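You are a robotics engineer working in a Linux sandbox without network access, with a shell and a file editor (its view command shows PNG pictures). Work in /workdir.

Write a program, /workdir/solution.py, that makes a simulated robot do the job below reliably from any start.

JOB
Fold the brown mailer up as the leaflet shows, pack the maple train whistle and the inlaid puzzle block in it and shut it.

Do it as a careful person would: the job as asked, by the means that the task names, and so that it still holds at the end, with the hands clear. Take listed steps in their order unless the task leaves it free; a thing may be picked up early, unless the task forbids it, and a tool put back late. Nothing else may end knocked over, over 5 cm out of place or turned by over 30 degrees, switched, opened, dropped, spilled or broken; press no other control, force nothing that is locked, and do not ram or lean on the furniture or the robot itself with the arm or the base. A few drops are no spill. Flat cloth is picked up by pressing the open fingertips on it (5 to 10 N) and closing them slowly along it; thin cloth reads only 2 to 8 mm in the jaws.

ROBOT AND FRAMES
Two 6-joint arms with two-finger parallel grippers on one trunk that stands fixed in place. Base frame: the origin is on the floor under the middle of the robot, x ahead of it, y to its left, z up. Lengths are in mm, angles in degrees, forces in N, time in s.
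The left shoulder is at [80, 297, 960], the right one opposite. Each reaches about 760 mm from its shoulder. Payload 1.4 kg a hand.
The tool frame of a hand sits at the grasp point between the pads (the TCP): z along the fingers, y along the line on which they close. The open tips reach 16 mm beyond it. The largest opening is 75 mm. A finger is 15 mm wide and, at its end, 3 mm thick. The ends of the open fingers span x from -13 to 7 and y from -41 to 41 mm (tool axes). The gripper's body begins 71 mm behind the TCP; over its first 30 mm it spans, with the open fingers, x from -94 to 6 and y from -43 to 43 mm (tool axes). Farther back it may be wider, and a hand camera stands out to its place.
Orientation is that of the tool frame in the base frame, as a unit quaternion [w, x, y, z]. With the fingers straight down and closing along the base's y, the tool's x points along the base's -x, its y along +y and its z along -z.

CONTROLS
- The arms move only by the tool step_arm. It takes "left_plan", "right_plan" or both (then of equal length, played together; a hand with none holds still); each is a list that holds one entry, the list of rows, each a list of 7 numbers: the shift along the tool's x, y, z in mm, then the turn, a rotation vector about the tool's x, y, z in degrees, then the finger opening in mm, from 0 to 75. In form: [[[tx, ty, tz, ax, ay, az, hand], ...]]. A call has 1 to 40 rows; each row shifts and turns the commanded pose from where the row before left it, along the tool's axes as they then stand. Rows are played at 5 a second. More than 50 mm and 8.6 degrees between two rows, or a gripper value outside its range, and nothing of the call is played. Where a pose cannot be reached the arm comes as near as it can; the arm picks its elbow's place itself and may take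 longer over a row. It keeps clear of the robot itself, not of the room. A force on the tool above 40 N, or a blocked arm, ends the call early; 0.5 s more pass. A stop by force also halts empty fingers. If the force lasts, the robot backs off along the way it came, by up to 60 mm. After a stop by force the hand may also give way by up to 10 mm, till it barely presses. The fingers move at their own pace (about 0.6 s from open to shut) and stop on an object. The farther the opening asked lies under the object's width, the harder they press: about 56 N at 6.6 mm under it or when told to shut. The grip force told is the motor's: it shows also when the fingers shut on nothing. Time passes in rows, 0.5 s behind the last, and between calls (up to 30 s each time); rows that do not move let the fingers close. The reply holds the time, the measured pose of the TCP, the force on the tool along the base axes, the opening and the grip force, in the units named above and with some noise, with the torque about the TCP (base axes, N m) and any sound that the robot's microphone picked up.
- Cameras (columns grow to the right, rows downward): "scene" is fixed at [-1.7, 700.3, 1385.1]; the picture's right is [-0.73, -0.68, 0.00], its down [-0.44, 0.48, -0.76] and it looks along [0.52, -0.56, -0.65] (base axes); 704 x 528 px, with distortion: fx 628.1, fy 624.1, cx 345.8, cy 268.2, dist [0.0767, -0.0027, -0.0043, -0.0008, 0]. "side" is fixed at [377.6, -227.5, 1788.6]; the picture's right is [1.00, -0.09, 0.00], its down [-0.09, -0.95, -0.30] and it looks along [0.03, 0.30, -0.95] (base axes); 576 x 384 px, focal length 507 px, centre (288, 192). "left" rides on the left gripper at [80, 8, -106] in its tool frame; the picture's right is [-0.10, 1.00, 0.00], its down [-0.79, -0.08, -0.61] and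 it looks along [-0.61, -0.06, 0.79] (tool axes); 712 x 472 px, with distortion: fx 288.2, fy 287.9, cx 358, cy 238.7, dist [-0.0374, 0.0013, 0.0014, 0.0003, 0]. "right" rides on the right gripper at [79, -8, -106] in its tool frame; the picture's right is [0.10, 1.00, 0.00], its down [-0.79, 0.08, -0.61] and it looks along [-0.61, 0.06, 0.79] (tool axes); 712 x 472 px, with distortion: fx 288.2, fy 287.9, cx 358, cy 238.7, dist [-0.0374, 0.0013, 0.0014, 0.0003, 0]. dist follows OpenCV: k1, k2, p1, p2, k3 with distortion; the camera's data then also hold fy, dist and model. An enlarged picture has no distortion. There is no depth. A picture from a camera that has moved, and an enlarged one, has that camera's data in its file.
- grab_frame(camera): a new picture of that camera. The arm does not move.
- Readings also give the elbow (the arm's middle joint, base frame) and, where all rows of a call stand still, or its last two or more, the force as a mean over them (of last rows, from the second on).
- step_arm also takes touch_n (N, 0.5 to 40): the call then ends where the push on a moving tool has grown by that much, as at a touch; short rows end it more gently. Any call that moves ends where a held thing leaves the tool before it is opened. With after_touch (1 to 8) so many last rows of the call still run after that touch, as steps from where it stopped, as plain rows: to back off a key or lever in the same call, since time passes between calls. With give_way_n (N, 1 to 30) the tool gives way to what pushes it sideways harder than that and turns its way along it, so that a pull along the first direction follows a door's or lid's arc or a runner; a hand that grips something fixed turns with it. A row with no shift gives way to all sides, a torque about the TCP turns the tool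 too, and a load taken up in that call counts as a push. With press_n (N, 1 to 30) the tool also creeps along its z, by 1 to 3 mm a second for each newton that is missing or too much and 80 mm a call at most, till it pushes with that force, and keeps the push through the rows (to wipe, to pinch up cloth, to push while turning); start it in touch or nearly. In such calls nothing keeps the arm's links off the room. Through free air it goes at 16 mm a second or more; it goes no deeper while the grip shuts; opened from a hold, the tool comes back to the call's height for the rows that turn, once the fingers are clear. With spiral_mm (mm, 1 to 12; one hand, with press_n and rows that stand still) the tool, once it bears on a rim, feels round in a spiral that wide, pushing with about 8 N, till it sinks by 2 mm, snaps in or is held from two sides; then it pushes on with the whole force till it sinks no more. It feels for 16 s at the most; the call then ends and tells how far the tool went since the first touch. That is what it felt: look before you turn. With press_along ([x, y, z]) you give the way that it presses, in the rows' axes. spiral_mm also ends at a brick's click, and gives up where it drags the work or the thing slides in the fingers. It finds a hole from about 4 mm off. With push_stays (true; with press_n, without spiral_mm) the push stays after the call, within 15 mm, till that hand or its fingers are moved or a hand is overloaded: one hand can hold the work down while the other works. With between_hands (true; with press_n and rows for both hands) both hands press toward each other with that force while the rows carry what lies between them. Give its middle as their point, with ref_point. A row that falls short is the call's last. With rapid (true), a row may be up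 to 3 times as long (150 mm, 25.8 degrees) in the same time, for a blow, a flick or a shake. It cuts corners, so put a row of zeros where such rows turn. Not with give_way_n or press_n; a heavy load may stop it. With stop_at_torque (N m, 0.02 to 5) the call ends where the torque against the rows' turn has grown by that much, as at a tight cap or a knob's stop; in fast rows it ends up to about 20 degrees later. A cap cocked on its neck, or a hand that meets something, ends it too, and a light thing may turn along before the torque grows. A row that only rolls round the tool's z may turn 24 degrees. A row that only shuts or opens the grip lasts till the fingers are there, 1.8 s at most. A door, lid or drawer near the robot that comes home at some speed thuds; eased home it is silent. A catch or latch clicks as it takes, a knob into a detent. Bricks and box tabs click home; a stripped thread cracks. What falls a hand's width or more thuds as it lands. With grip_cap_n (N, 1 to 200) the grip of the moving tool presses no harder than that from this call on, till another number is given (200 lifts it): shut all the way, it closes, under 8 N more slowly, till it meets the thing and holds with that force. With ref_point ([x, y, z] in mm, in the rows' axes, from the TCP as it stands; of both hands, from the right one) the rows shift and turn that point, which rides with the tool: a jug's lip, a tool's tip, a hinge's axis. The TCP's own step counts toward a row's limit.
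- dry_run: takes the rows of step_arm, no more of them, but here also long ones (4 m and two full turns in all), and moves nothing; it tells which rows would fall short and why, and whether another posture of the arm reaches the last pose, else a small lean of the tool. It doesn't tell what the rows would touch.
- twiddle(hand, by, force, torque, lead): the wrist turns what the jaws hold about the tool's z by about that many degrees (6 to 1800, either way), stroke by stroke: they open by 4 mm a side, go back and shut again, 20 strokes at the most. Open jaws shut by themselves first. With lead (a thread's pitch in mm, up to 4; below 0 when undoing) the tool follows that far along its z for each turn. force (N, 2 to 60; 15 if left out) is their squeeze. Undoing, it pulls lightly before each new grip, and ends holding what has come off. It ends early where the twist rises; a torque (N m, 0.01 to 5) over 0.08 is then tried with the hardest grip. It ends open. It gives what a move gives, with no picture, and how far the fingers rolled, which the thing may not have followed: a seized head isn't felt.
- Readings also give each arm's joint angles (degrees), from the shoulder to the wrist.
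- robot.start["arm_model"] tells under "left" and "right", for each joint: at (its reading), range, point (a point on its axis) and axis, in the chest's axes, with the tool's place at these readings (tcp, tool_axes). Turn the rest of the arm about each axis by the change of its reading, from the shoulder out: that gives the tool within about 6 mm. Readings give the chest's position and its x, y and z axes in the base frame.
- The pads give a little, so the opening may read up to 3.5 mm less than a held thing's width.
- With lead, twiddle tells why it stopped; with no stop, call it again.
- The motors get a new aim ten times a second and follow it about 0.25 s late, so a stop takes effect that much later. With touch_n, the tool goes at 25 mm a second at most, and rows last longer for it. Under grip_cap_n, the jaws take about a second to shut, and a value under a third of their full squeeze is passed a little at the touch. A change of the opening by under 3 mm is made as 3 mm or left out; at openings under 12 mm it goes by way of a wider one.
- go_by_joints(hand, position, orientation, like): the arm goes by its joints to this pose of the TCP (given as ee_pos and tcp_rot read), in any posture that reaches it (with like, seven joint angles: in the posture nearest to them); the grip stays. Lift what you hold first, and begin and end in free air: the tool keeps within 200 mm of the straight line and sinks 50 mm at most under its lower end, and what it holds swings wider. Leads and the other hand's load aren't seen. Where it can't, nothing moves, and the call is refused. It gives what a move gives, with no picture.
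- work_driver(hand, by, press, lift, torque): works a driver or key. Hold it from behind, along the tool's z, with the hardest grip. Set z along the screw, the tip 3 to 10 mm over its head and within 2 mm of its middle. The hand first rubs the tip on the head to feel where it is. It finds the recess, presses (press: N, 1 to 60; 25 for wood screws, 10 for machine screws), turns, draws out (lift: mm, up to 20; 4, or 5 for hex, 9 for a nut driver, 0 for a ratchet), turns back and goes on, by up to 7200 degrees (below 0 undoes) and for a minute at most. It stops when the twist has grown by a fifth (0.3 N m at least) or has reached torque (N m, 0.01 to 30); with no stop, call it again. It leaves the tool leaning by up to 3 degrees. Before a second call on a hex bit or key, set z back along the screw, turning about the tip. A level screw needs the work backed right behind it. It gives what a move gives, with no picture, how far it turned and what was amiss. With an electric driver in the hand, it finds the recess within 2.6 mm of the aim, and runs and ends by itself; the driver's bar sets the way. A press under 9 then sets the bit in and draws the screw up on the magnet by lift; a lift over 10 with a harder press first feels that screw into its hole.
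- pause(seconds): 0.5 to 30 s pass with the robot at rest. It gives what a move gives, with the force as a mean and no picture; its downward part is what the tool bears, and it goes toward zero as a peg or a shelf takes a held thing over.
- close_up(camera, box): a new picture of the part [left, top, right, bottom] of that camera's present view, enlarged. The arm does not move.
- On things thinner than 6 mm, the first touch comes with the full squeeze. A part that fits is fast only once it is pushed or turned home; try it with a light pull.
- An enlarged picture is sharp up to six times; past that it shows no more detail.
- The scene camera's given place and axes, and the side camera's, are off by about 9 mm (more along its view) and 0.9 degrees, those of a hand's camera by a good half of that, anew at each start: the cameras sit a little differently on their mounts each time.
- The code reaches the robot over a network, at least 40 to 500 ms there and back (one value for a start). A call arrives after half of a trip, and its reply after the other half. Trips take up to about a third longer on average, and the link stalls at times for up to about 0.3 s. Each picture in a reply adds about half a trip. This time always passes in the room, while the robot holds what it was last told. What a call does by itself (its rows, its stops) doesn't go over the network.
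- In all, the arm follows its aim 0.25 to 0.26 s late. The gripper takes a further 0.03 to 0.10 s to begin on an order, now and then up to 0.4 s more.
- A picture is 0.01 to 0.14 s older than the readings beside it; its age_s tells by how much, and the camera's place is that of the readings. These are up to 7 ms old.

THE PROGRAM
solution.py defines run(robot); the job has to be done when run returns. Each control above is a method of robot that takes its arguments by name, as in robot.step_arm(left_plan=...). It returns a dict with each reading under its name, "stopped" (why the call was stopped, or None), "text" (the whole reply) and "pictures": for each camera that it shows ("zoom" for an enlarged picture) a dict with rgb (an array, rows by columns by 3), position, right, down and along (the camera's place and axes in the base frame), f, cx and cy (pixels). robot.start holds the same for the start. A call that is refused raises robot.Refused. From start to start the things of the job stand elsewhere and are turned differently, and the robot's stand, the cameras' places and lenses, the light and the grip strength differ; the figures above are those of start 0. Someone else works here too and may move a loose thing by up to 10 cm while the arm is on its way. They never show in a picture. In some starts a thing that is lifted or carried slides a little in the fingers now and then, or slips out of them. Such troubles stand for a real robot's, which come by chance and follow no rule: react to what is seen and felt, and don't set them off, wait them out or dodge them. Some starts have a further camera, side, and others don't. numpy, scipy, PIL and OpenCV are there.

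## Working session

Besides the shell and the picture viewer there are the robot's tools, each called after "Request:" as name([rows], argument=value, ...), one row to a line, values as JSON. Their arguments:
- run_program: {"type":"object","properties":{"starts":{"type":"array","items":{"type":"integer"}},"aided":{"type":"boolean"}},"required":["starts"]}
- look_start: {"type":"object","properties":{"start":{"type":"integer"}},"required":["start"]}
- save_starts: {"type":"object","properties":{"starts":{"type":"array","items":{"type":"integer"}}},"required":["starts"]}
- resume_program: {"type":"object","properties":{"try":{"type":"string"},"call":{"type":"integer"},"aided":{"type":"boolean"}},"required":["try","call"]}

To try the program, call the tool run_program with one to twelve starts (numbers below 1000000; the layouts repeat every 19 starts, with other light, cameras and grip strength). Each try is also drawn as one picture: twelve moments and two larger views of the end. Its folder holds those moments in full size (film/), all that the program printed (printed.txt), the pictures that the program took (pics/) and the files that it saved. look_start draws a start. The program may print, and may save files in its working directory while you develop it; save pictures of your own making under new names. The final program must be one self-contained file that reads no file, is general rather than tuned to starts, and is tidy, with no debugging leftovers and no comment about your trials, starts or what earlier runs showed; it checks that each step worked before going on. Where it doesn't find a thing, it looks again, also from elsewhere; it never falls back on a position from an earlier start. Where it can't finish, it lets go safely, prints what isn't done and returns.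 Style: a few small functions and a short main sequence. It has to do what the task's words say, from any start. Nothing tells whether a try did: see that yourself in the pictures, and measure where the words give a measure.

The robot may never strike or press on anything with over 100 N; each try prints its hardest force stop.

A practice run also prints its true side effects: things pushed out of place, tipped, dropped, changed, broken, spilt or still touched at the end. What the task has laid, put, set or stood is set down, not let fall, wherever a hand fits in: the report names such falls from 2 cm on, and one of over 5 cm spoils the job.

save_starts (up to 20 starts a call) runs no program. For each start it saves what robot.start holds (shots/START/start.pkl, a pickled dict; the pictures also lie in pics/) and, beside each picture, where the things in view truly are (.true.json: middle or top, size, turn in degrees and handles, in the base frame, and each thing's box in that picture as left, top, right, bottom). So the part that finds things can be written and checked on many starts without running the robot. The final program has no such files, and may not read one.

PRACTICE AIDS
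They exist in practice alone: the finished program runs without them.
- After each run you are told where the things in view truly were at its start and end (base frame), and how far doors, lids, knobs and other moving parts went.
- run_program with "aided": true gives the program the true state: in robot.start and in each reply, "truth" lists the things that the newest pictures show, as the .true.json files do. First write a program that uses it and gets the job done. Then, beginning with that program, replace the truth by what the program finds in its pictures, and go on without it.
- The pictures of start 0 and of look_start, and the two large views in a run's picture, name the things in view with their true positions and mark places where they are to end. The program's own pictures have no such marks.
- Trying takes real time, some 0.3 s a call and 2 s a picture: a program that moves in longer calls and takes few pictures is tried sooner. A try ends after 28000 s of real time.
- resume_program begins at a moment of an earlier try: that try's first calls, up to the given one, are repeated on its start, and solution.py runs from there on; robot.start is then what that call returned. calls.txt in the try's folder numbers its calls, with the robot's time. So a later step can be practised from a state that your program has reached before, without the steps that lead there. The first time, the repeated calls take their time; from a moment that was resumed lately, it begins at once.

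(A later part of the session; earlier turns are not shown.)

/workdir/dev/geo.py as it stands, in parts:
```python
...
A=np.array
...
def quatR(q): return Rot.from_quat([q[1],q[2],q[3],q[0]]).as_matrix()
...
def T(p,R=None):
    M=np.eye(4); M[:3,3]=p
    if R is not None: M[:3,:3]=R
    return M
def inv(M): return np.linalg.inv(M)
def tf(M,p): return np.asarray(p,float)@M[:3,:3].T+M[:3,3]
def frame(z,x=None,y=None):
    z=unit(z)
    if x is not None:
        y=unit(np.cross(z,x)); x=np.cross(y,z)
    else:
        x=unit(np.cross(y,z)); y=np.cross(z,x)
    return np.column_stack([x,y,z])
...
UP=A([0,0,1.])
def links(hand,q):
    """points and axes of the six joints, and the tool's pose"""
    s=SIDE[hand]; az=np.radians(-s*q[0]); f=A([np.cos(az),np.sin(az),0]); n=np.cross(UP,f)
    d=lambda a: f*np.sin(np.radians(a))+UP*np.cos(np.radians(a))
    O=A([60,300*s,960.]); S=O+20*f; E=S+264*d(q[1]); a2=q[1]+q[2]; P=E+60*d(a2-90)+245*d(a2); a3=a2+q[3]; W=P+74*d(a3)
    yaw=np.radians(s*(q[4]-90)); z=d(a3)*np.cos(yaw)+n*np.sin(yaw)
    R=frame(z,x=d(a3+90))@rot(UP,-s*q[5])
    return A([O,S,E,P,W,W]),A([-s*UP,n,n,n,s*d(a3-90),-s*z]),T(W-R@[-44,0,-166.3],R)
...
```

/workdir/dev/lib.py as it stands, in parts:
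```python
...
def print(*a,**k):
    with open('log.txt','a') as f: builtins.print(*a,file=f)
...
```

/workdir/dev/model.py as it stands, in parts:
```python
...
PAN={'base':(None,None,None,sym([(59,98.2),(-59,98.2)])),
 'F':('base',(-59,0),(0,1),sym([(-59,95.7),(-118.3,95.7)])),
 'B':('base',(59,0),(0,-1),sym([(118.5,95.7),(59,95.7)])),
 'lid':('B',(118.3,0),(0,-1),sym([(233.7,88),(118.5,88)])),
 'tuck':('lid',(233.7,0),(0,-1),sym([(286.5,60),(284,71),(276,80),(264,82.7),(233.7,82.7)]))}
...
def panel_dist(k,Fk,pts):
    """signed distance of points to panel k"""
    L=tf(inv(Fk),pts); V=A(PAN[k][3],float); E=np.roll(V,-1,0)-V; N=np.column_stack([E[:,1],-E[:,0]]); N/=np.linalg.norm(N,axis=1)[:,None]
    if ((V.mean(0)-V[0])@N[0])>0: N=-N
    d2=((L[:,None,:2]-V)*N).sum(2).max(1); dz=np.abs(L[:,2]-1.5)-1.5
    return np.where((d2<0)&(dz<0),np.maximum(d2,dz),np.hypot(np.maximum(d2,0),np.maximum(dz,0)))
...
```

View /workdir/my/m.png

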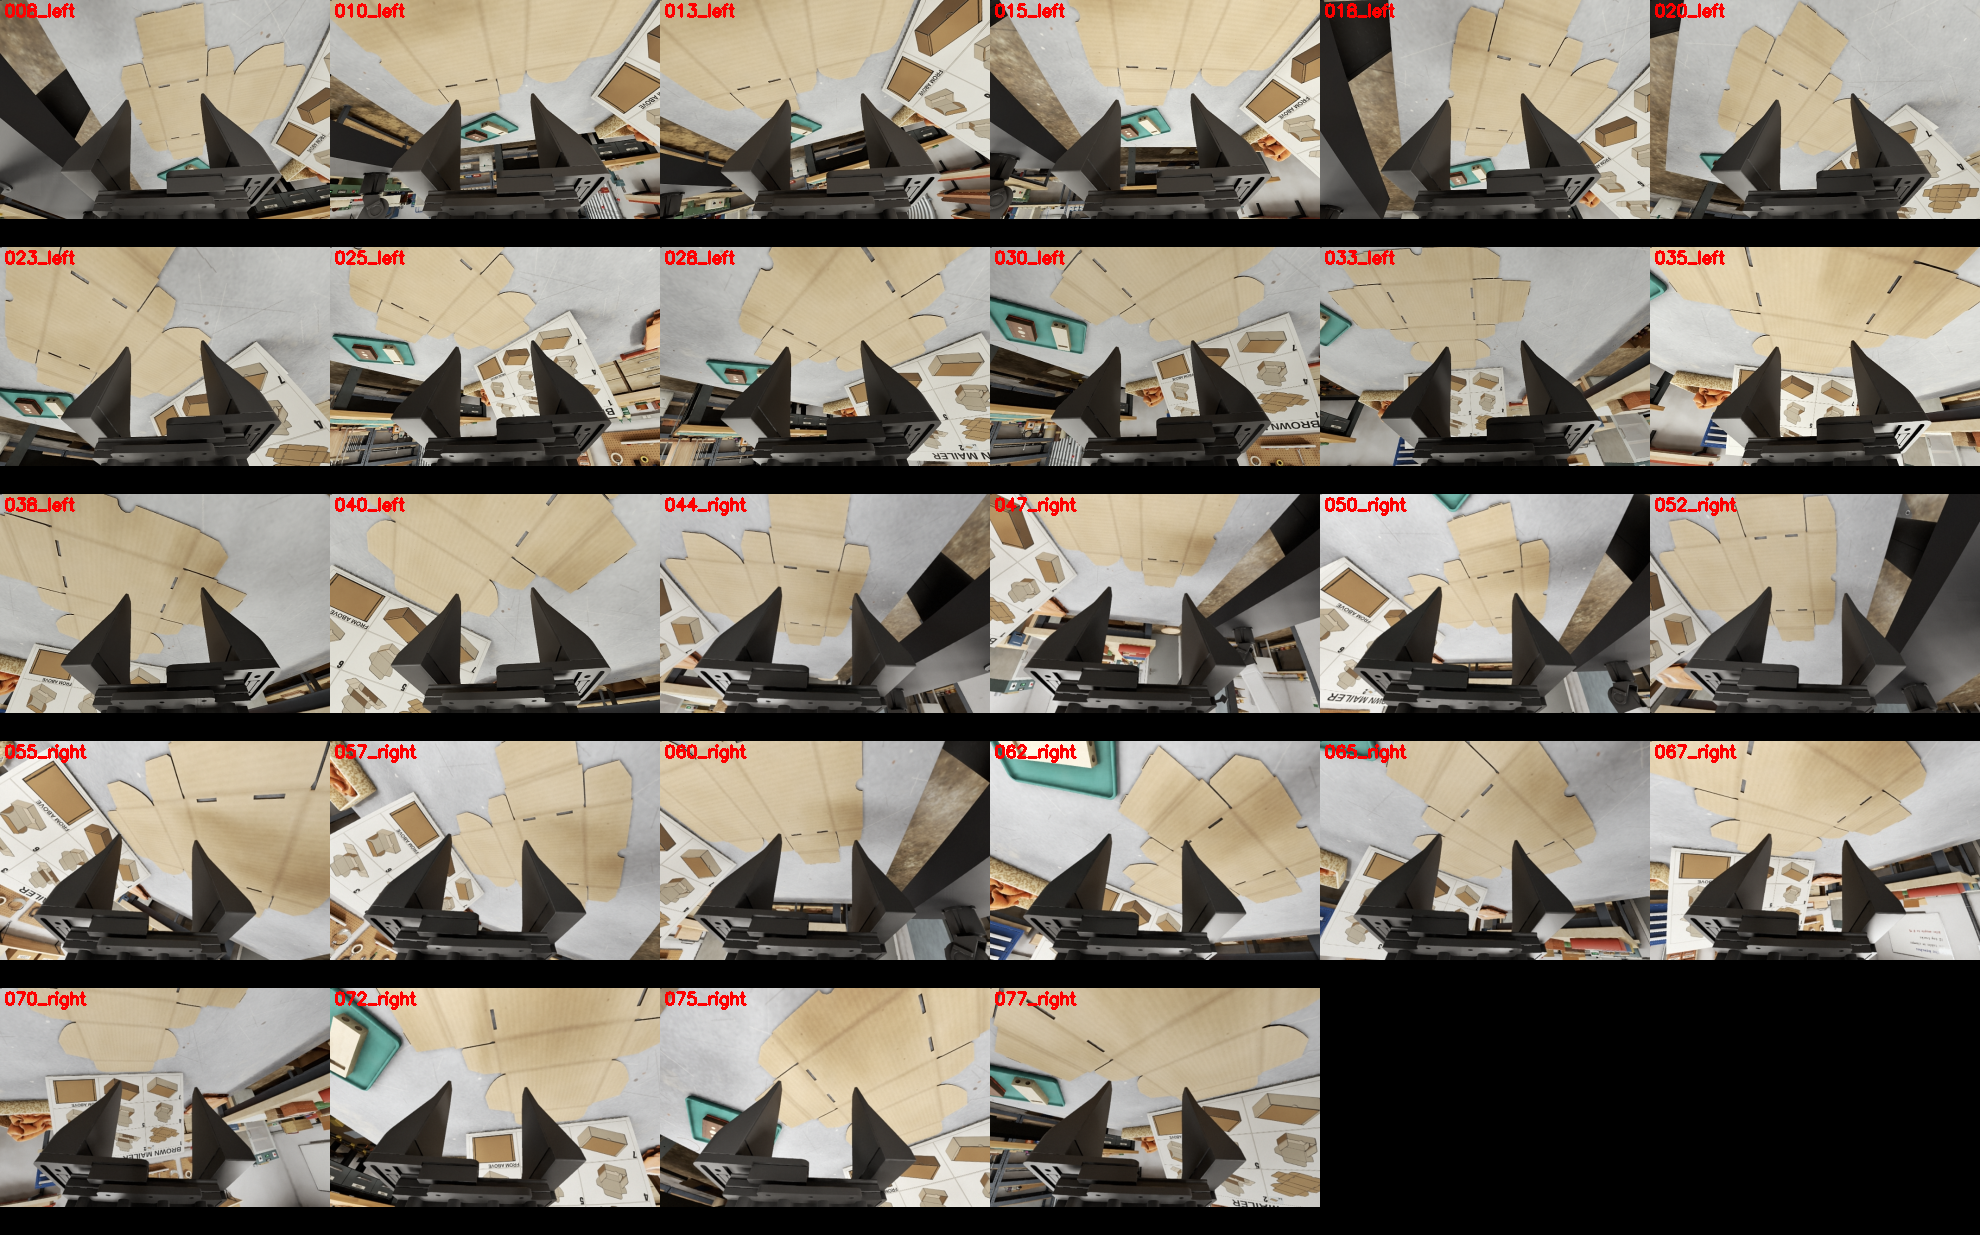

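```bash
cd /workdir; cat > dev/vis0.py <<'E'
from geo import *
from model import *
import cv2
from scipy.ndimage import map_coordinates, gaussian_filter1d
def proj(p,L):
    x=L[...,0]/L[...,2]; y=L[...,1]/L[...,2]
    if 'dist' in p:
        k1,k2,p1,p2,k3=p['dist']; r2=np.minimum(x*x+y*y,4); g=1+r2*(k1+r2*(k2+r2*k3))
        x,y=x*g+2*p1*x*y+p2*(r2+2*x*x),y*g+p1*(r2+2*y*y)+2*p2*x*y
    return np.stack([p['cx']+p['f']*x,p['cy']+p.get('fy',p['f'])*y],-1)
def campose(p): return T(p['position'],frame(p['along'],x=p['right']))
def delta(v): return T(v[:3],Rot.from_rotvec(v[3:],degrees=True).as_matrix())
def outline(step=3):
    P=[];N=[];K=[]
    polys={k:A(v[3],float) for k,v in PAN.items()}
    for k,V in polys.items():
        for a,b in zip(V,np.roll(V,-1,0)):
            L=np.linalg.norm(b-a); n=A([b[1]-a[1],a[0]-b[0]])/L
            if (V.mean(0)-a)@n>0: n=-n
            m=max(1,int(L/step))
            for t in (np.arange(m)+.5)/m:
                p=a+(b-a)*t; q=A([[*(p+n*1.0),1.5]])
                if any(panel_dist(j,np.eye(4),q)[0]<0.3 for j in PAN if j!=k): continue
                if k=='F' and abs(p[1])<12: continue
                if k[1:]=='I' and abs(p[1])>221 and 18<abs(p[0])<44: p=p+n*3
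                P.append([*p,3]); N.append([*n,0]); K.append(k)
    for sx in (1,-1):
        for sy in (1,-1):
            for x in np.arange(21,42,3): P+=[[sx*x,sy*89.7,3],[sx*x,sy*94.6,3]]; N+=[[0,sy,0],[0,-sy,0]]; K+=['base']*2
            P+=[[sx*18.7,sy*92,3],[sx*43.6,sy*92,3]]; N+=[[sx,0,0],[-sx,0,0]]; K+=['base']*2
    return A(P,float),A(N,float),A(K)
OP,ON,OK=outline()
def feature(p):
    im=p['rgb'].astype(np.float32); return (im[...,0]-im[...,2])+0.15*im.mean(2)
def fitcam(p,B,C0,ranges=(30,20,12,8,5,4,3,3)):
    f=feature(p); H,W=f.shape; v=np.zeros(6); P=tf(B,OP); Nn=ON@B[:3,:3].T
    dark=cv2.dilate(cv2.morphologyEx((p['rgb'].max(2)<95).astype(np.uint8),cv2.MORPH_OPEN,np.ones((7,7))),np.ones((9,9)))
    for rg in ranges:
        C=C0@delta(v); L=tf(inv(C),P); uv=proj(p,L); t=proj(p,tf(inv(C),P+np.cross(UP,Nn)))-uv; o=proj(p,tf(inv(C),P+Nn))-uv
        n=np.c_[t[:,1],-t[:,0]]; n/=np.linalg.norm(n,axis=1)[:,None]; n*=np.sign((n*o).sum(1))[:,None]
        ok=(L[:,2]>30)&(uv[:,0]>5)&(uv[:,0]<W-6)&(uv[:,1]>5)&(uv[:,1]<H-6)&(np.hypot(L[:,0],L[:,1])<1.7*L[:,2])
        idx=np.where(ok)[0]; s=np.arange(-rg-3,rg+3.1,.5); Q=uv[idx,None]+s[:,None]*n[idx,None]
        pr=map_coordinates(f,[Q[...,1],Q[...,0]],order=1,mode='nearest'); g=-gaussian_filter1d(pr,2 if rg<10 else 4,axis=1,order=1)*2
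        g[:,:6]=0; g[:,-6:]=0; g*=1-map_coordinates(dark,[Q[...,1],Q[...,0]],order=0,mode='nearest')
        j=(g*np.exp(-.5*(s/rg)**2)).argmax(1); r_=np.arange(len(j)); a,b,c=g[r_,j-1],g[r_,j],g[r_,(j+1)%len(s)]
        d=s[j]+.25*np.clip((a-c)/(a-2*b+c-1e-9),-1,1); good=b>(8 if rg<10 else 4); idx=idx[good]; d=d[good]
        J=np.stack([((proj(p,tf(inv(C0@delta(v+e*.01)),P[idx]))-uv[idx])*n[idx]).sum(1)/.01 for e in np.eye(6)],1)
        dv=np.zeros(6); prior=np.diag(1/A([10,10,10,3,3,3.])**2)
        for it in range(8):
            r=d-J@dv; sg=max(.4,rg/4*(1 if it<3 else .5)); w=1/(1+(r/sg)**2)**2/sg**2/4
            Hh=J.T@(J*w[:,None]); dv=np.linalg.solve(Hh+prior,J.T@(w*d)-prior@v)
        v=v+dv
    r=d-J@dv
    return dict(v=v,C=C0@delta(v),idx=idx,uv=uv[idx]+d[:,None]*n[idx],n=n[idx],r=r,H=Hh,nvis=ok.sum(),mm=np.abs((o*n).sum(1))[idx])
E
cat > dev/t2.py <<'E'
from vis0 import *
import pickle,sys
np.set_printoptions(precision=1,suppress=True,linewidth=170)
out={}; ims=[]
for run in ('018_start15','019_start1','019_start9'):
    B,data=pickle.load(open(f'/workdir/runs/{run}/cal.pkl','rb')); res=[]
    for c,p,r,cmd in data:
        f=fitcam(p,B,campose(p)); res.append(f)
        if run[-2:]=='15' or 1:
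            s=''
            if r:
                M=T(r[c+'_ee_pos'],quatR(r[c+'_tcp_rot'])); Mt=f['C']@inv(campose(p))@M
                s=f"tip err {Mt[:3,3]-M[:3,3]} rot {Rot.from_matrix(Mt[:3,:3]@M[:3,:3].T).as_rotvec(degrees=True)}"
            if len(res)%3==0: print(c,f['v'],len(f['idx']),(abs(f['r'])<1).sum(),'med',np.median(abs(f['r'])).round(2),s)
        if run[-2:]=='15' and len(res) in(2,5,11,15,20,25):
            im=cv2.resize(p['rgb'][...,::-1],None,fx=1,fy=1)
            for u in proj(p,tf(inv(f['C'])@B,OP[f['idx']])): cv2.circle(im,tuple((u*16).astype(int)),12,(0,0,255),-1,cv2.LINE_AA,4)
            ims.append(cv2.resize(im,(712,472)))
    out[run]=res
pickle.dump(out,open('/workdir/my/fits.pkl','wb'))
cv2.imwrite('/workdir/my/m.png',np.vstack([np.hstack(ims[:2]),np.hstack(ims[2:4]),np.hstack(ims[4:])]))
E
cd dev; time python3 t2.py
```

```text
side [ -4.    0.2 -13.5  -0.4   0.3  -0. ] 543 540 med 0.1 
left [-6.3  1.9  7.5 -0.5  2.3  2.8] 339 327 med 0.13 tip err [-1.4 -7.9 -1.1] rot [-0.8 -3.6  0.5]
left [-9.  -2.3  7.8 -2.6  2.3  1.3] 492 476 med 0.17 tip err [-0.8 -8.2 -4. ] rot [-1.6 -3.3  0.3]
left [-5.8 -3.6  2.5 -3.2  1.2  1.5] 531 505 med 0.14 tip err [ 1.2 -5.   1.8] rot [-0.6 -3.7  0.1]
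left [-3.8 -9.  -0.2 -3.6 -0.9 -1.5] 587 544 med 0.15 tip err [-0.3 -5.9 -0.9] rot [-1.5 -3.7 -0.1]
left [ 5.  -9.9  1.3 -2.9 -2.4 -1.4] 371 323 med 0.18 tip err [-0.9 -1.7 -2.9] rot [-0.5 -3.9 -0.1]
right [13.8  0.8  4.2  0.4 -1.8  0.1] 504 479 med 0.14 tip err [-9.   4.9 -2.7] rot [-0.5 -0.9 -1.5]
right [15.2  1.4  4.1 -0.3 -2.2  0.2] 510 479 med 0.16 tip err [-6.8  6.8 -5.2] rot [ 0.4 -1.8 -1.4]
right [13.5 -2.7  5.1 -1.1 -2.4  0.1] 449 427 med 0.15 tip err [-2.9  8.1 -3.5] rot [-0.1 -1.8 -1.9]
right [13.5 -6.   5.8 -2.5 -1.7  0.6] 355 319 med 0.18 tip err [ 4.5  9.1 -4.3] rot [-1.1 -2.5 -1.6]
side [ 2.   1.   0.9  0.2  0.6 -0.1] 611 603 med 0.12 
left [-6.2  5.4 -2.6  1.5 -0.4 -1. ] 367 347 med 0.15 tip err [-7.2  2.   2.7] rot [1.6 0.9 0.2]
left [-5.   9.3  0.1  0.9 -0.3 -0.1] 588 532 med 0.15 tip err [-1.1 -8.1  4.3] rot [ 0.5  0.8 -0.1]
left [-6.6  6.9  0.4  1.  -0.2 -0.1] 491 456 med 0.14 tip err [-2.6 -7.4  3.4] rot [ 0.5  0.9 -0.1]
left [-5.8  5.7  1.1 -0.2  0.2  0.7] 442 390 med 0.16 tip err [ 5.1 -5.2  3.5] rot [ 0.7 -0.1 -0.3]
left [-8.2  4.2  1.8 -0.7  0.6  0.7] 356 308 med 0.2 tip err [ 8.3 -1.7  3.1] rot [ 1.2 -0.1 -0. ]
right [ 7.9  5.8  6.  -4.2 -0.5 -4.1] 539 504 med 0.14 tip err [-4.5 15.1  8.8] rot [ 3.4 -4.3  2.2]
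right [ 7.3 -6.3  0.9 -5.   1.7 -2.1] 452 410 med 0.2 tip err [-3.2 11.3  4.6] rot [ 3.  -4.4  2.1]
right [ 2.2 -9.  -7.9 -3.5  3.6  0.4] 399 361 med 0.21 tip err [-5.4 11.   5.5] rot [ 2.6 -3.7  2.2]
right [ -0.4  -9.4 -12.3  -1.2   4.9   1.2] 515 467 med 0.17 tip err [-7.7 15.   6.1] rot [ 3.7 -2.9  2. ]
side [-2.  -0.1 -1.   0.   0.   0.1] 546 541 med 0.11 
left [ 3.6 -5.1 -8.2  0.3 -2.   0.5] 330 324 med 0.1 tip err [ 0.  10.1 -0.8] rot [ 0.4  0.5 -2. ]
left [ 3.6 -3.8 -6.8  0.8 -2.1  1.1] 351 338 med 0.12 tip err [-2.6  8.6 -0.4] rot [ 0.8  0.5 -2.3]
left [ 4.7 -0.1 -6.   0.7 -2.3  1.4] 482 444 med 0.16 tip err [-4.1  3.4  3.6] rot [-0.1  1.1 -2.5]
left [ 4.9 -3.8 -7.5  1.2 -1.4  1.9] 445 408 med 0.15 tip err [-7.7  6.4 -1.6] rot [ 1.3  0.7 -2.1]
left [ 0.6 -2.7 -7.2  0.7 -0.8  2.5] 386 338 med 0.21 tip err [-6.1 -5.4  2.9] rot [ 0.5  0.9 -2.5]
right [ 19.3   2.  -10.3  -2.8  -4.1   2.3] 416 375 med 0.18 tip err [-15.3   0.6   6.7] rot [ 4.4 -1.9 -2.8]
right [ 17.3 -12.2 -10.1  -2.6  -2.4   2.8] 501 466 med 0.16 tip err [-16.6   0.6   1.6] rot [ 2.2 -2.  -3.4]
right [ 16.3  -1.2 -14.1  -3.2  -1.8   3.3] 578 545 med 0.12 tip err [-16.3   4.   10.1] rot [ 4.  -1.4 -2.7]
right [ 14.7  -3.7 -12.6  -3.   -1.4   3. ] 506 477 med 0.18 tip err [-14.8   1.5   8.9] rot [ 3.5 -0.7 -2.7]
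real	0m5.520s
user	0m5.551s
sys	0m0.108s
```

View /workdir/my/m.png

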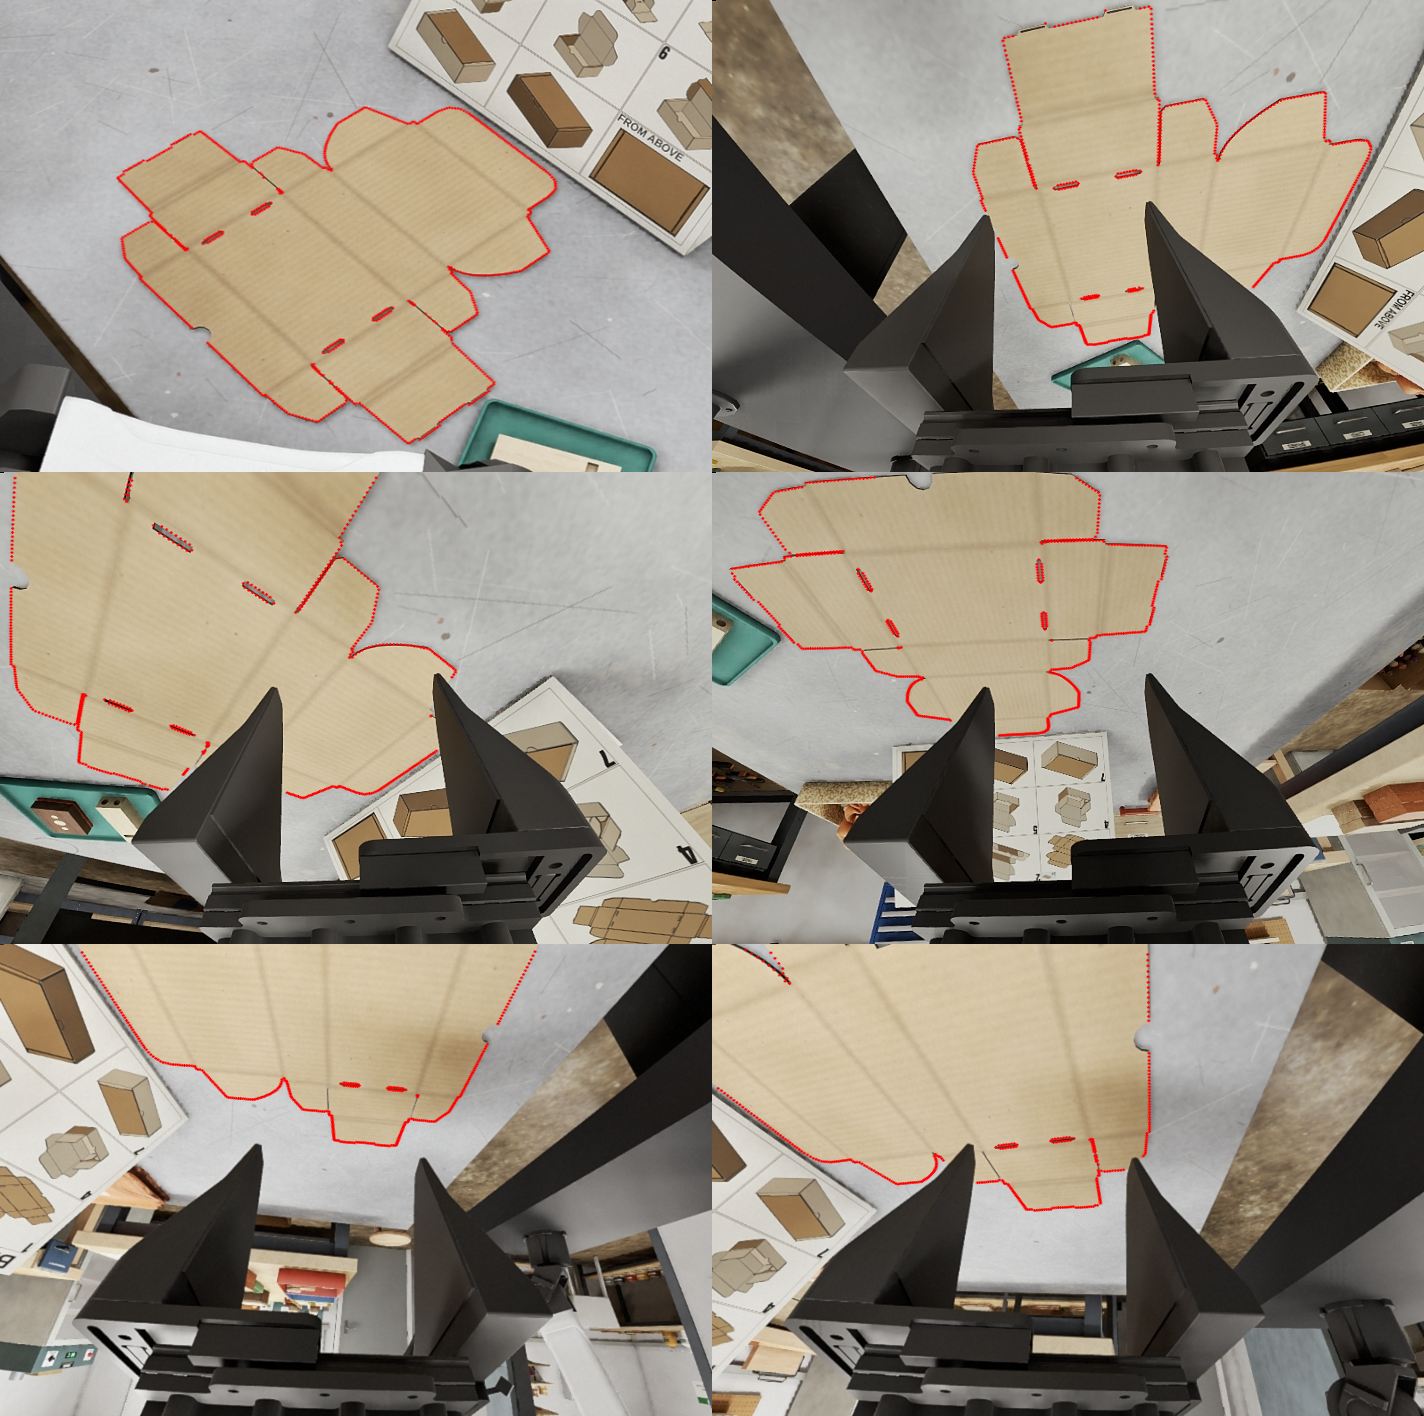

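```bash
cd /workdir/dev; cat > t3.py <<'E'
from vis0 import *
import pickle,sys
from scipy.optimize import least_squares
np.set_printoptions(precision=1,suppress=True,linewidth=190)
fits=pickle.load(open('/workdir/my/fits.pkl','rb'))
def log(M): return np.r_[M[:3,3],Rot.from_matrix(M[:3,:3]).as_rotvec(degrees=True)]
def gtorque(h,q):
    P,ax,M=links(h,q); O,S,E,Pp,W,_=P
    ms=[((S+E)/2,1.4,1),((E+Pp)/2,1.0,2),((Pp+W)/2,.45,3),(W,.4,4),(tf(M,[-40,0,-100]),.7,5)]
    return A([sum(np.cross((c-P[j])/1000,[0,0,-9.81*m])@ax[j] for c,m,l in ms if l>=j) for j in range(6)])
def dataset(run,h):
    B,data=pickle.load(open(f'/workdir/runs/{run}/cal.pkl','rb')); D=[]
    for (c,p,r,cmd),f in zip(data,fits[run]):
        if c!=h: continue
        M=T(r[c+'_ee_pos'],quatR(r[c+'_tcp_rot'])); q=ik(h,M)
        D.append(dict(M=M,q=q,X=inv(M)@campose(p),C=f['C'],H=f['H'],dq=ik(h,cmd[0])-q,last=ik(h,cmd[0])-ik(h,cmd[1]),g=gtorque(h,q),r=r))
    return D
if __name__=='__main__':
  for run in fits:
    for h in('left','right'):
        D=dataset(run,h)
        for name,on in (('off+mount',(0,1)),('+base',(0,1,2)),('+flex',(0,1,3)),('+lash',(0,1,4)),('+gsign',(0,1,5)),('all',(0,1,2,3,4))):
            def res(x,raw=False):
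                X=np.zeros((6,6)); X[list(on)]=x.reshape(-1,6); out=[]
                for d in D:
                    O=T([60,300*SIDE[h],900])
                    C=O@delta(X[2])@inv(O)@links(h,d['q']+X[0]+X[3]*d['g']+X[4]*np.sign(d['last'])+X[5]*np.tanh(d['g']*5))[2]@d['X']@delta(X[1]); out.append(log(inv(d['C'])@C))
                out=A(out)
                return out if raw else np.r_[(out*[1,1,1,4,4,4]).ravel(),x*.1]
            s=least_squares(res,np.zeros(6*len(on))); o=res(s.x,True)
            print(run[4:],h,name,'rms',np.sqrt((o[:,:3]**2).sum(1).mean()).round(1),np.sqrt((o[:,3:]**2).sum(1).mean()).round(2),*(s.x.reshape(-1,6) if name in('off+mount','all') else s.x.reshape(-1,6)[-1:]))
E
python3 t3.py
```

```text
start15 left off+mount rms 4.2 0.36 [ 1.1 -2.5  5.2 -6.2  1.  -1.7] [-6.   2.8 -0.7 -0.1  1.7 -2.1]
start15 left +base rms 1.1 0.22 [-15.7   3.5   1.9   0.2  -0.7  -0.2]
start15 left +flex rms 3.6 0.43 [ 0.   0.2  0.2 -0.3  3.7  5.6]
start15 left +lash rms 3.8 0.45 [ 0.1  0.1 -0.2  3.  -0.1 -0.1]
start15 left +gsign rms 4.1 0.35 [ 0.  -1.3  2.5  0.1  0.6 11.9]
start15 left all rms 0.5 0.1 [ 0.2  0.7 -0.6 -2.   0.4 -0.3] [ 0.2 -0.8  5.   0.   0.4 -0.7] [-16.4   3.3   2.1   0.   -0.9  -0.2] [0.  0.  0.1 0.2 2.1 0.9] [-0.2 -0.  -0.   2.  -0.   0. ]
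start15 right off+mount rms 1.3 0.28 [ 0.7 -0.7  1.1 -1.   2.2  4.5] [ 2.8 -2.4  5.6 -0.8  1.6 -1.7]
start15 right +base rms 0.7 0.2 [-1.9 -1.2 -2.  -0.1 -1.   0.2]
start15 right +flex rms 1.1 0.24 [ 0.   0.1  0.2  0.3  1.3 -0.9]
start15 right +lash rms 1.2 0.22 [-0.   0.  -0.2  0.  -0.1 -0. ]
start15 right +gsign rms 1.3 0.25 [-0.  -0.4  0.5  0.2  0.3 -0.3]
start15 right all rms 0.5 0.09 [ 0.2  0.3  0.4 -0.6  1.5  4.3] [ 3.  -2.   4.8 -0.8  1.7 -1.6] [-2.  -0.4 -1.9 -0.  -1.1  0.2] [-0.   0.  -0.1  0.3  0.8  0.1] [-0.1 -0.  -0.  -0.  -0.1  0. ]
start1 left off+mount rms 2.1 0.25 [ 0.1  0.6 -0.5  0.8  1.4  2. ] [-1.8  5.7 -0.1 -0.4 -1.8  1. ]
start1 left +base rms 1.0 0.22 [ 7.5  2.  -2.1  0.1 -0.7 -0.4]
start1 left +flex rms 2.0 0.25 [ 0.  -0.   0.   0.9  0.8  0.7]
start1 left +lash rms 1.5 0.28 [-0.2 -0.   0.1 -0.3  0.   0.1]
start1 left +gsign rms 2.1 0.22 [ 0.   0.3 -0.3  0.4  0.1  1.7]
start1 left all rms 0.7 0.14 [0.4 0.2 0.2 0.5 1.  2.8] [-1.7  5.8 -0.7 -0.5 -1.8  1.2] [ 6.8  2.1 -2.4  0.1 -0.7 -0.4] [-0.   0.   0.   0.4  2.3  2.1] [-0.1 -0.  -0.  -0.5  0.   0. ]
start1 right off+mount rms 4.7 0.71 [ 2.2 -2.8  3.3 -5.2  0.4 -1. ] [ 0.3  1.9 -0.6 -0.1 -0.9  0.5]
start1 right +base rms 1.0 0.18 [-23.7   3.3  -0.2  -0.2   0.5  -0.3]
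start1 right +flex rms 4.0 0.73 [-0.   0.3  0.   0.2  1.   7.1]
start1 right +lash rms 3.8 0.73 [-0.   0.1 -0.5  0.1 -0.2 -0.1]
start1 right +gsign rms 4.7 0.71 [-0.  -1.4  1.6  0.4  0.1  4. ]
start1 right all rms 0.6 0.11 [-0.3 -1.  -0.2 -3.8 -0.1 -2.3] [-1.   0.6 -0.3 -0.3  0.  -0.3] [-22.8   3.6  -0.4   0.1   0.2  -0.3] [-0.   0.1 -0.1  0.3  0.9  2.7] [-0.1 -0.  -0.  -0.  -0.  -0.1]
start9 left off+mount rms 2.1 0.23 [ 0.1  0.9 -1.4  1.8  0.2 -1.2] [ 1.1 -5.  -6.  -0.3 -0.7  0.8]
start9 left +base rms 1.0 0.21 [ 6.9  2.4 -3.5  0.2 -0.6 -0.2]
start9 left +flex rms 1.9 0.24 [ 0.  -0.1  0.1  0.6  1.  -0.2]
start9 left +lash rms 1.3 0.25 [-0.2 -0.   0.1 -0.8  0.   0.1]
start9 left +gsign rms 2.0 0.22 [ 0.   0.4 -0.8  0.3  0.2 -0.5]
start9 left all rms 0.6 0.11 [ 0.2  0.7 -1.1  0.9 -0.1 -1.4] [-0.3 -3.7 -7.3 -0.4 -0.3  0.5] [ 6.2  1.9 -3.7  0.1 -0.8 -0.2] [0.  0.  0.1 0.3 1.8 1.5] [-0.1 -0.  -0.  -0.9 -0.   0. ]
start9 right off+mount rms 6.2 0.58 [ 0.9 -2.9  5.2 -5.3 -0.2  3.7] [  2.4  -0.5 -11.2  -0.1  -0.8   0. ]
start9 right +base rms 1.6 0.29 [-22.4  -7.8   2.3  -0.7  -0.7  -0.2]
start9 right +flex rms 4.9 0.62 [-0.   0.4 -0.5  0.6  1.6 20.5]
start9 right +lash rms 5.7 0.61 [ 0.1  0.2 -0.1  0.2 -0.1 -0.4]
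start9 right +gsign rms 6.1 0.61 [-0.  -1.5  2.5  0.1  0.3  9.9]
start9 right all rms 1.3 0.2 [-0.2  0.6 -1.1 -3.5 -1.5  3. ] [ 0.4  2.6 -7.1  0.6 -0.5 -0.1] [-22.5  -7.5   0.6  -0.5  -1.1  -0.2] [-0.   0.1 -0.  -0.2  1.   1.4] [-0.1 -0.1  0.  -0.  -0.1  0. ]
```

```bash
cd /workdir/dev; cat > t4.py <<'E'
from t3 import *
np.set_printoptions(precision=2)
import io
for run in fits:
    for h in('left','right'):
        D=dataset(run,h); dq=A([d['dq'] for d in D]); la=A([d['last'] for d in D]); g=A([d['g'] for d in D]); out=[]
        for j in range(6):
            ok=abs(la[:,j])>.3
            X=np.c_[np.sign(la[ok,j]),np.ones(ok.sum()),g[ok,j]-g[ok,j].mean()]; c=np.linalg.lstsq(X,dq[ok,j],rcond=None)[0]; out.append([*c,np.std(dq[ok,j]-X@c)])
        print(run[4:],h,'lag',A(out)[:,0],'const',A(out)[:,1],'sd',A(out)[:,3])
D=dataset('019_start9','left')
for d in D[:8]: print(d['dq'],d['last'].round(1),d['g'].round(1),(links('left',d['q']+d['dq'])[2]-d['M'])[:3,3].round(1))
print(D[0]['r']['text'])
E
python3 t4.py
```

```text
start15 left lag [0.24 0.53 0.   0.23 0.34 0.32] const [-0.09 -0.16  0.39 -0.23  0.01 -0.08] sd [0.14 0.41 0.55 0.34 0.13 0.18]
start15 right lag [0.17 0.6  0.09 0.47 0.23 0.27] const [-0.02 -0.07  0.27  0.07  0.08 -0.09] sd [0.16 0.2  0.45 0.3  0.18 0.18]
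start1 left lag [0.17 0.59 0.21 0.03 0.2  0.37] const [-0.06  0.11 -0.23 -0.03 -0.05 -0.19] sd [0.09 0.18 0.32 0.24 0.08 0.11]
start1 right lag [0.15 0.53 0.57 0.16 0.44 0.39] const [-0.07 -0.2   0.05 -0.17 -0.01 -0.03] sd [0.19 0.15 0.3  0.17 0.13 0.17]
start9 left lag [0.16 0.51 0.13 0.05 0.27 0.05] const [ 0.09 -0.08  0.02 -0.05  0.01  0.13] sd [0.27 0.22 0.17 0.25 0.11 0.21]
start9 right lag [ 0.08  0.8  -0.01 -0.13  0.35  0.4 ] const [ 0.06 -0.33  0.31 -0.43  0.05 -0.14] sd [0.12 0.23 0.66 0.3  0.13 0.13]
[ 0.55  0.71  0.01 -0.14 -0.12  0.07] [  8.    5.3   5.4  -8.2  -0.5 -14.7] [ 0.   6.   4.8  0.  -0.   0. ] [-0.2 -3.2 -3.6]
[ 0.26  0.63 -0.32 -0.31 -0.36  0.28] [ 2.   5.7 -1.5 -5.2 -3.1  2.5] [0.  9.8 5.  0.1 0.1 0. ] [ 0.9 -3.4 -2.9]
[-0.28  0.37 -0.04  0.1   0.21  0.1 ] [-0.3  1.   3.7 -6.5  0.6  0.7] [ 0.  10.1  5.4  0.4  0.1  0. ] [-0.  3. -3.]
[-0.23 -0.61  0.03 -0.    0.31 -0.17] [ 2.1 -0.8  5.8 -1.7  3.9  0.8] [ 0.   8.5  4.9 -0.1 -0.1 -0. ] [1.2 2.  3.6]
[-0.22 -0.12  0.43 -0.37 -0.18  0.29] [-0.6  0.5  5.  -7.5 -3.   2.2] [0.  8.5 5.2 0.2 0.1 0. ] [-0.3  1.  -1.2]
[0.41 0.31 0.03 0.36 0.46 0.71] [-3.6  0.8  4.8 -4.   2.2  0.9] [ 0.   8.1  4.9 -0.  -0.   0. ] [-2.  -1.4 -1.4]
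[ 0.55 -0.75  0.1   0.43  0.37  0.23] [ 3.4 -0.7  8.3 -8.4  0.2  0.1] [ 0.   5.9  4.7  0.1 -0.   0. ] [-1.6 -1.1  3.2]
[-0.23  0.47  0.01 -0.21 -0.2   0.06] [-3.1  7.1 -4.1 -2.6 -0.5  1.1] [ 0.  10.7  5.   0.  -0.   0. ] [-0.   1.1 -3.5]
time: 9.4
left_ee_pos: [359.0, 324.1, 891.3]
left_tcp_rot: [0.021, 0.712, 0.702, -0.014]
left_contact_force: [0.6, 0.9, 1.4]
left_mean force: [-0.29, 0.1, 0.91]
left_wrist_torque: [-0.02, 0.0, 0.04]
left_gripper_width: 75.0
left_finger_force: 0.1
left_joint angles: [2.3, 8.6, 0.0, 115.5, 55.3, 87.3, -88.6]
left_elbow: [118.8, 298.0, 1221.0]
right_ee_pos: [215.0, -456.7, 1010.1]
right_tcp_rot: [0.118, 0.377, 0.917, -0.051]
right_contact_force: [1.7, -0.4, 0.7]
right_mean force: [1.2, -0.34, 1.22]
right_wrist_torque: [0.0, 0.01, 0.02]
right_gripper_width: 75.0
right_finger_force: 0.0
right_joint angles: [-45.0, -14.8, 0.0, 109.8, 70.2, 90.2, -0.4]
right_elbow: [26.0, -265.9, 1215.0]
left joints allow a turn about the tool's z of: [20.0, -220.0]
chest position: [-0.0, 0.1, 960.0]
chest axes: [[1.0, 0.0, 0.0], [0.0, 1.0, 0.0], [0.0, 0.0, 1.0]]
```

```bash
cd /workdir/dev; cat > t5.py <<'E'
from t3 import *
ims=[]
for run in fits:
    B,data=pickle.load(open(f'/workdir/runs/{run}/cal.pkl','rb'))
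    for h in('left','right'):
        D=dataset(run,h)
        sig=A([[.5,1,1,3,1.5,3],[3.5,3.5,5,.4,.4,.4],[15,8,5,.3,.3,.3],[.1,.1,.1,.4,1.5,1.5]])
        def res(x,raw=False):
            X=x.reshape(-1,6); out=[]
            for d in D:
                O=T([60,300*SIDE[h],900])
                C=O@delta(X[2])@inv(O)@links(h,d['q']+X[0]+X[3]*d['g']-[.1,0,0,0,0,0]*np.sign(d['last']))[2]@d['X']@delta(X[1]); out.append(log(inv(d['C'])@C))
            out=A(out)
            return out if raw else np.r_[(out*[2,2,2,10,10,10]).ravel(),x/sig.ravel()]
        s=least_squares(res,np.zeros(24)); X=s.x.reshape(-1,6); cov=np.linalg.inv(s.jac.T@s.jac); o=res(s.x,True)
        print(run[4:],h,*X,'sd mount',np.sqrt(np.diag(cov))[6:12],np.sqrt((o[:,:3]**2).sum(1).mean()).round(1))
        ps=[p for c,p,_,_ in data if c==h]; im=np.max([p['rgb'] for p in ps],0)[...,::-1].copy(); row=[]
        for sy in(-1,1):
            u=proj(ps[0],tf(inv(D[0]['X']@delta(X[1])),[[8,sy*37.5,16],[8,sy*39.8,16],[8,sy*37.5,0],[8,sy*42,0]])); c=u[0].round().astype(int)
            cr=cv2.resize(im[c[1]-20:c[1]+45,c[0]-25:c[0]+25],None,fx=6,fy=6,interpolation=cv2.INTER_CUBIC)
            for w in u: cv2.circle(cr,tuple(((w-c+[25.5,20.5])*6).astype(int)),3,(0,0,255),-1)
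            row.append(cr)
        ims.append(np.hstack(row))
cv2.imwrite('/workdir/my/m.png',np.vstack([np.hstack(ims[:3]),np.hstack(ims[3:])]))
E
python3 t5.py
```

```text
start15 left [ 0.2  0.3 -0.3 -4.   0.5  0.4] [ 1.6 -0.8  4.7  0.1 -0.  -0.1] [-16.5   3.    2.    0.2  -0.6  -0.1] [-0.   0.   0.1  0.2  1.8  0.1] sd mount [0.8 0.7 0.6 0.  0.2 0.3] 0.7
start15 right [ 0.3  0.3 -0.  -0.6  1.6  2.2] [ 7.6 -1.8  5.1 -0.8  0.3  0. ] [-2.5 -0.7 -1.5 -0.1 -0.9  0.1] [-0.   0.  -0.   0.3  1.2  0.1] sd mount [0.8 0.5 0.5 0.  0.2 0.3] 0.6
start1 left [0.5 0.1 0.2 0.9 1.1 0.8] [-5.6  6.  -0.5 -0.5 -0.6 -0.3] [ 6.9  1.8 -2.   0.  -0.6 -0.2] [0.  0.  0.  0.3 1.9 0.3] sd mount [0.8 0.7 0.6 0.  0.2 0.3] 0.7
start1 right [-0.5 -0.8 -0.6 -3.8 -0.  -2.7] [-0.5  0.5 -0.2 -0.3 -0.1 -0.1] [-23.6   3.4   0.    0.1   0.3  -0.2] [ 0.   0.  -0.   0.3  1.   0.6] sd mount [0.9 0.5 0.5 0.  0.2 0.3] 0.6
start9 left [ 0.3  0.4 -0.6  1.8 -0.  -1.9] [-1.6 -3.6 -7.3 -0.4  0.   0.1] [ 6.4  1.7 -3.5  0.1 -0.6 -0.1] [-0.   0.   0.1  0.3  1.7  0.2] sd mount [0.9 0.6 0.6 0.  0.2 0.3] 0.7
start9 right [-0.3  0.6 -0.7 -3.5 -1.2  3.1] [ 0.   2.2 -7.   0.5 -0.4 -0.2] [-23.   -7.    0.9  -0.5  -0.7  -0.1] [-0.   0.  -0.  -0.1  1.7  0.3] sd mount [0.9 0.6 0.6 0.1 0.2 0.3] 1.4
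```

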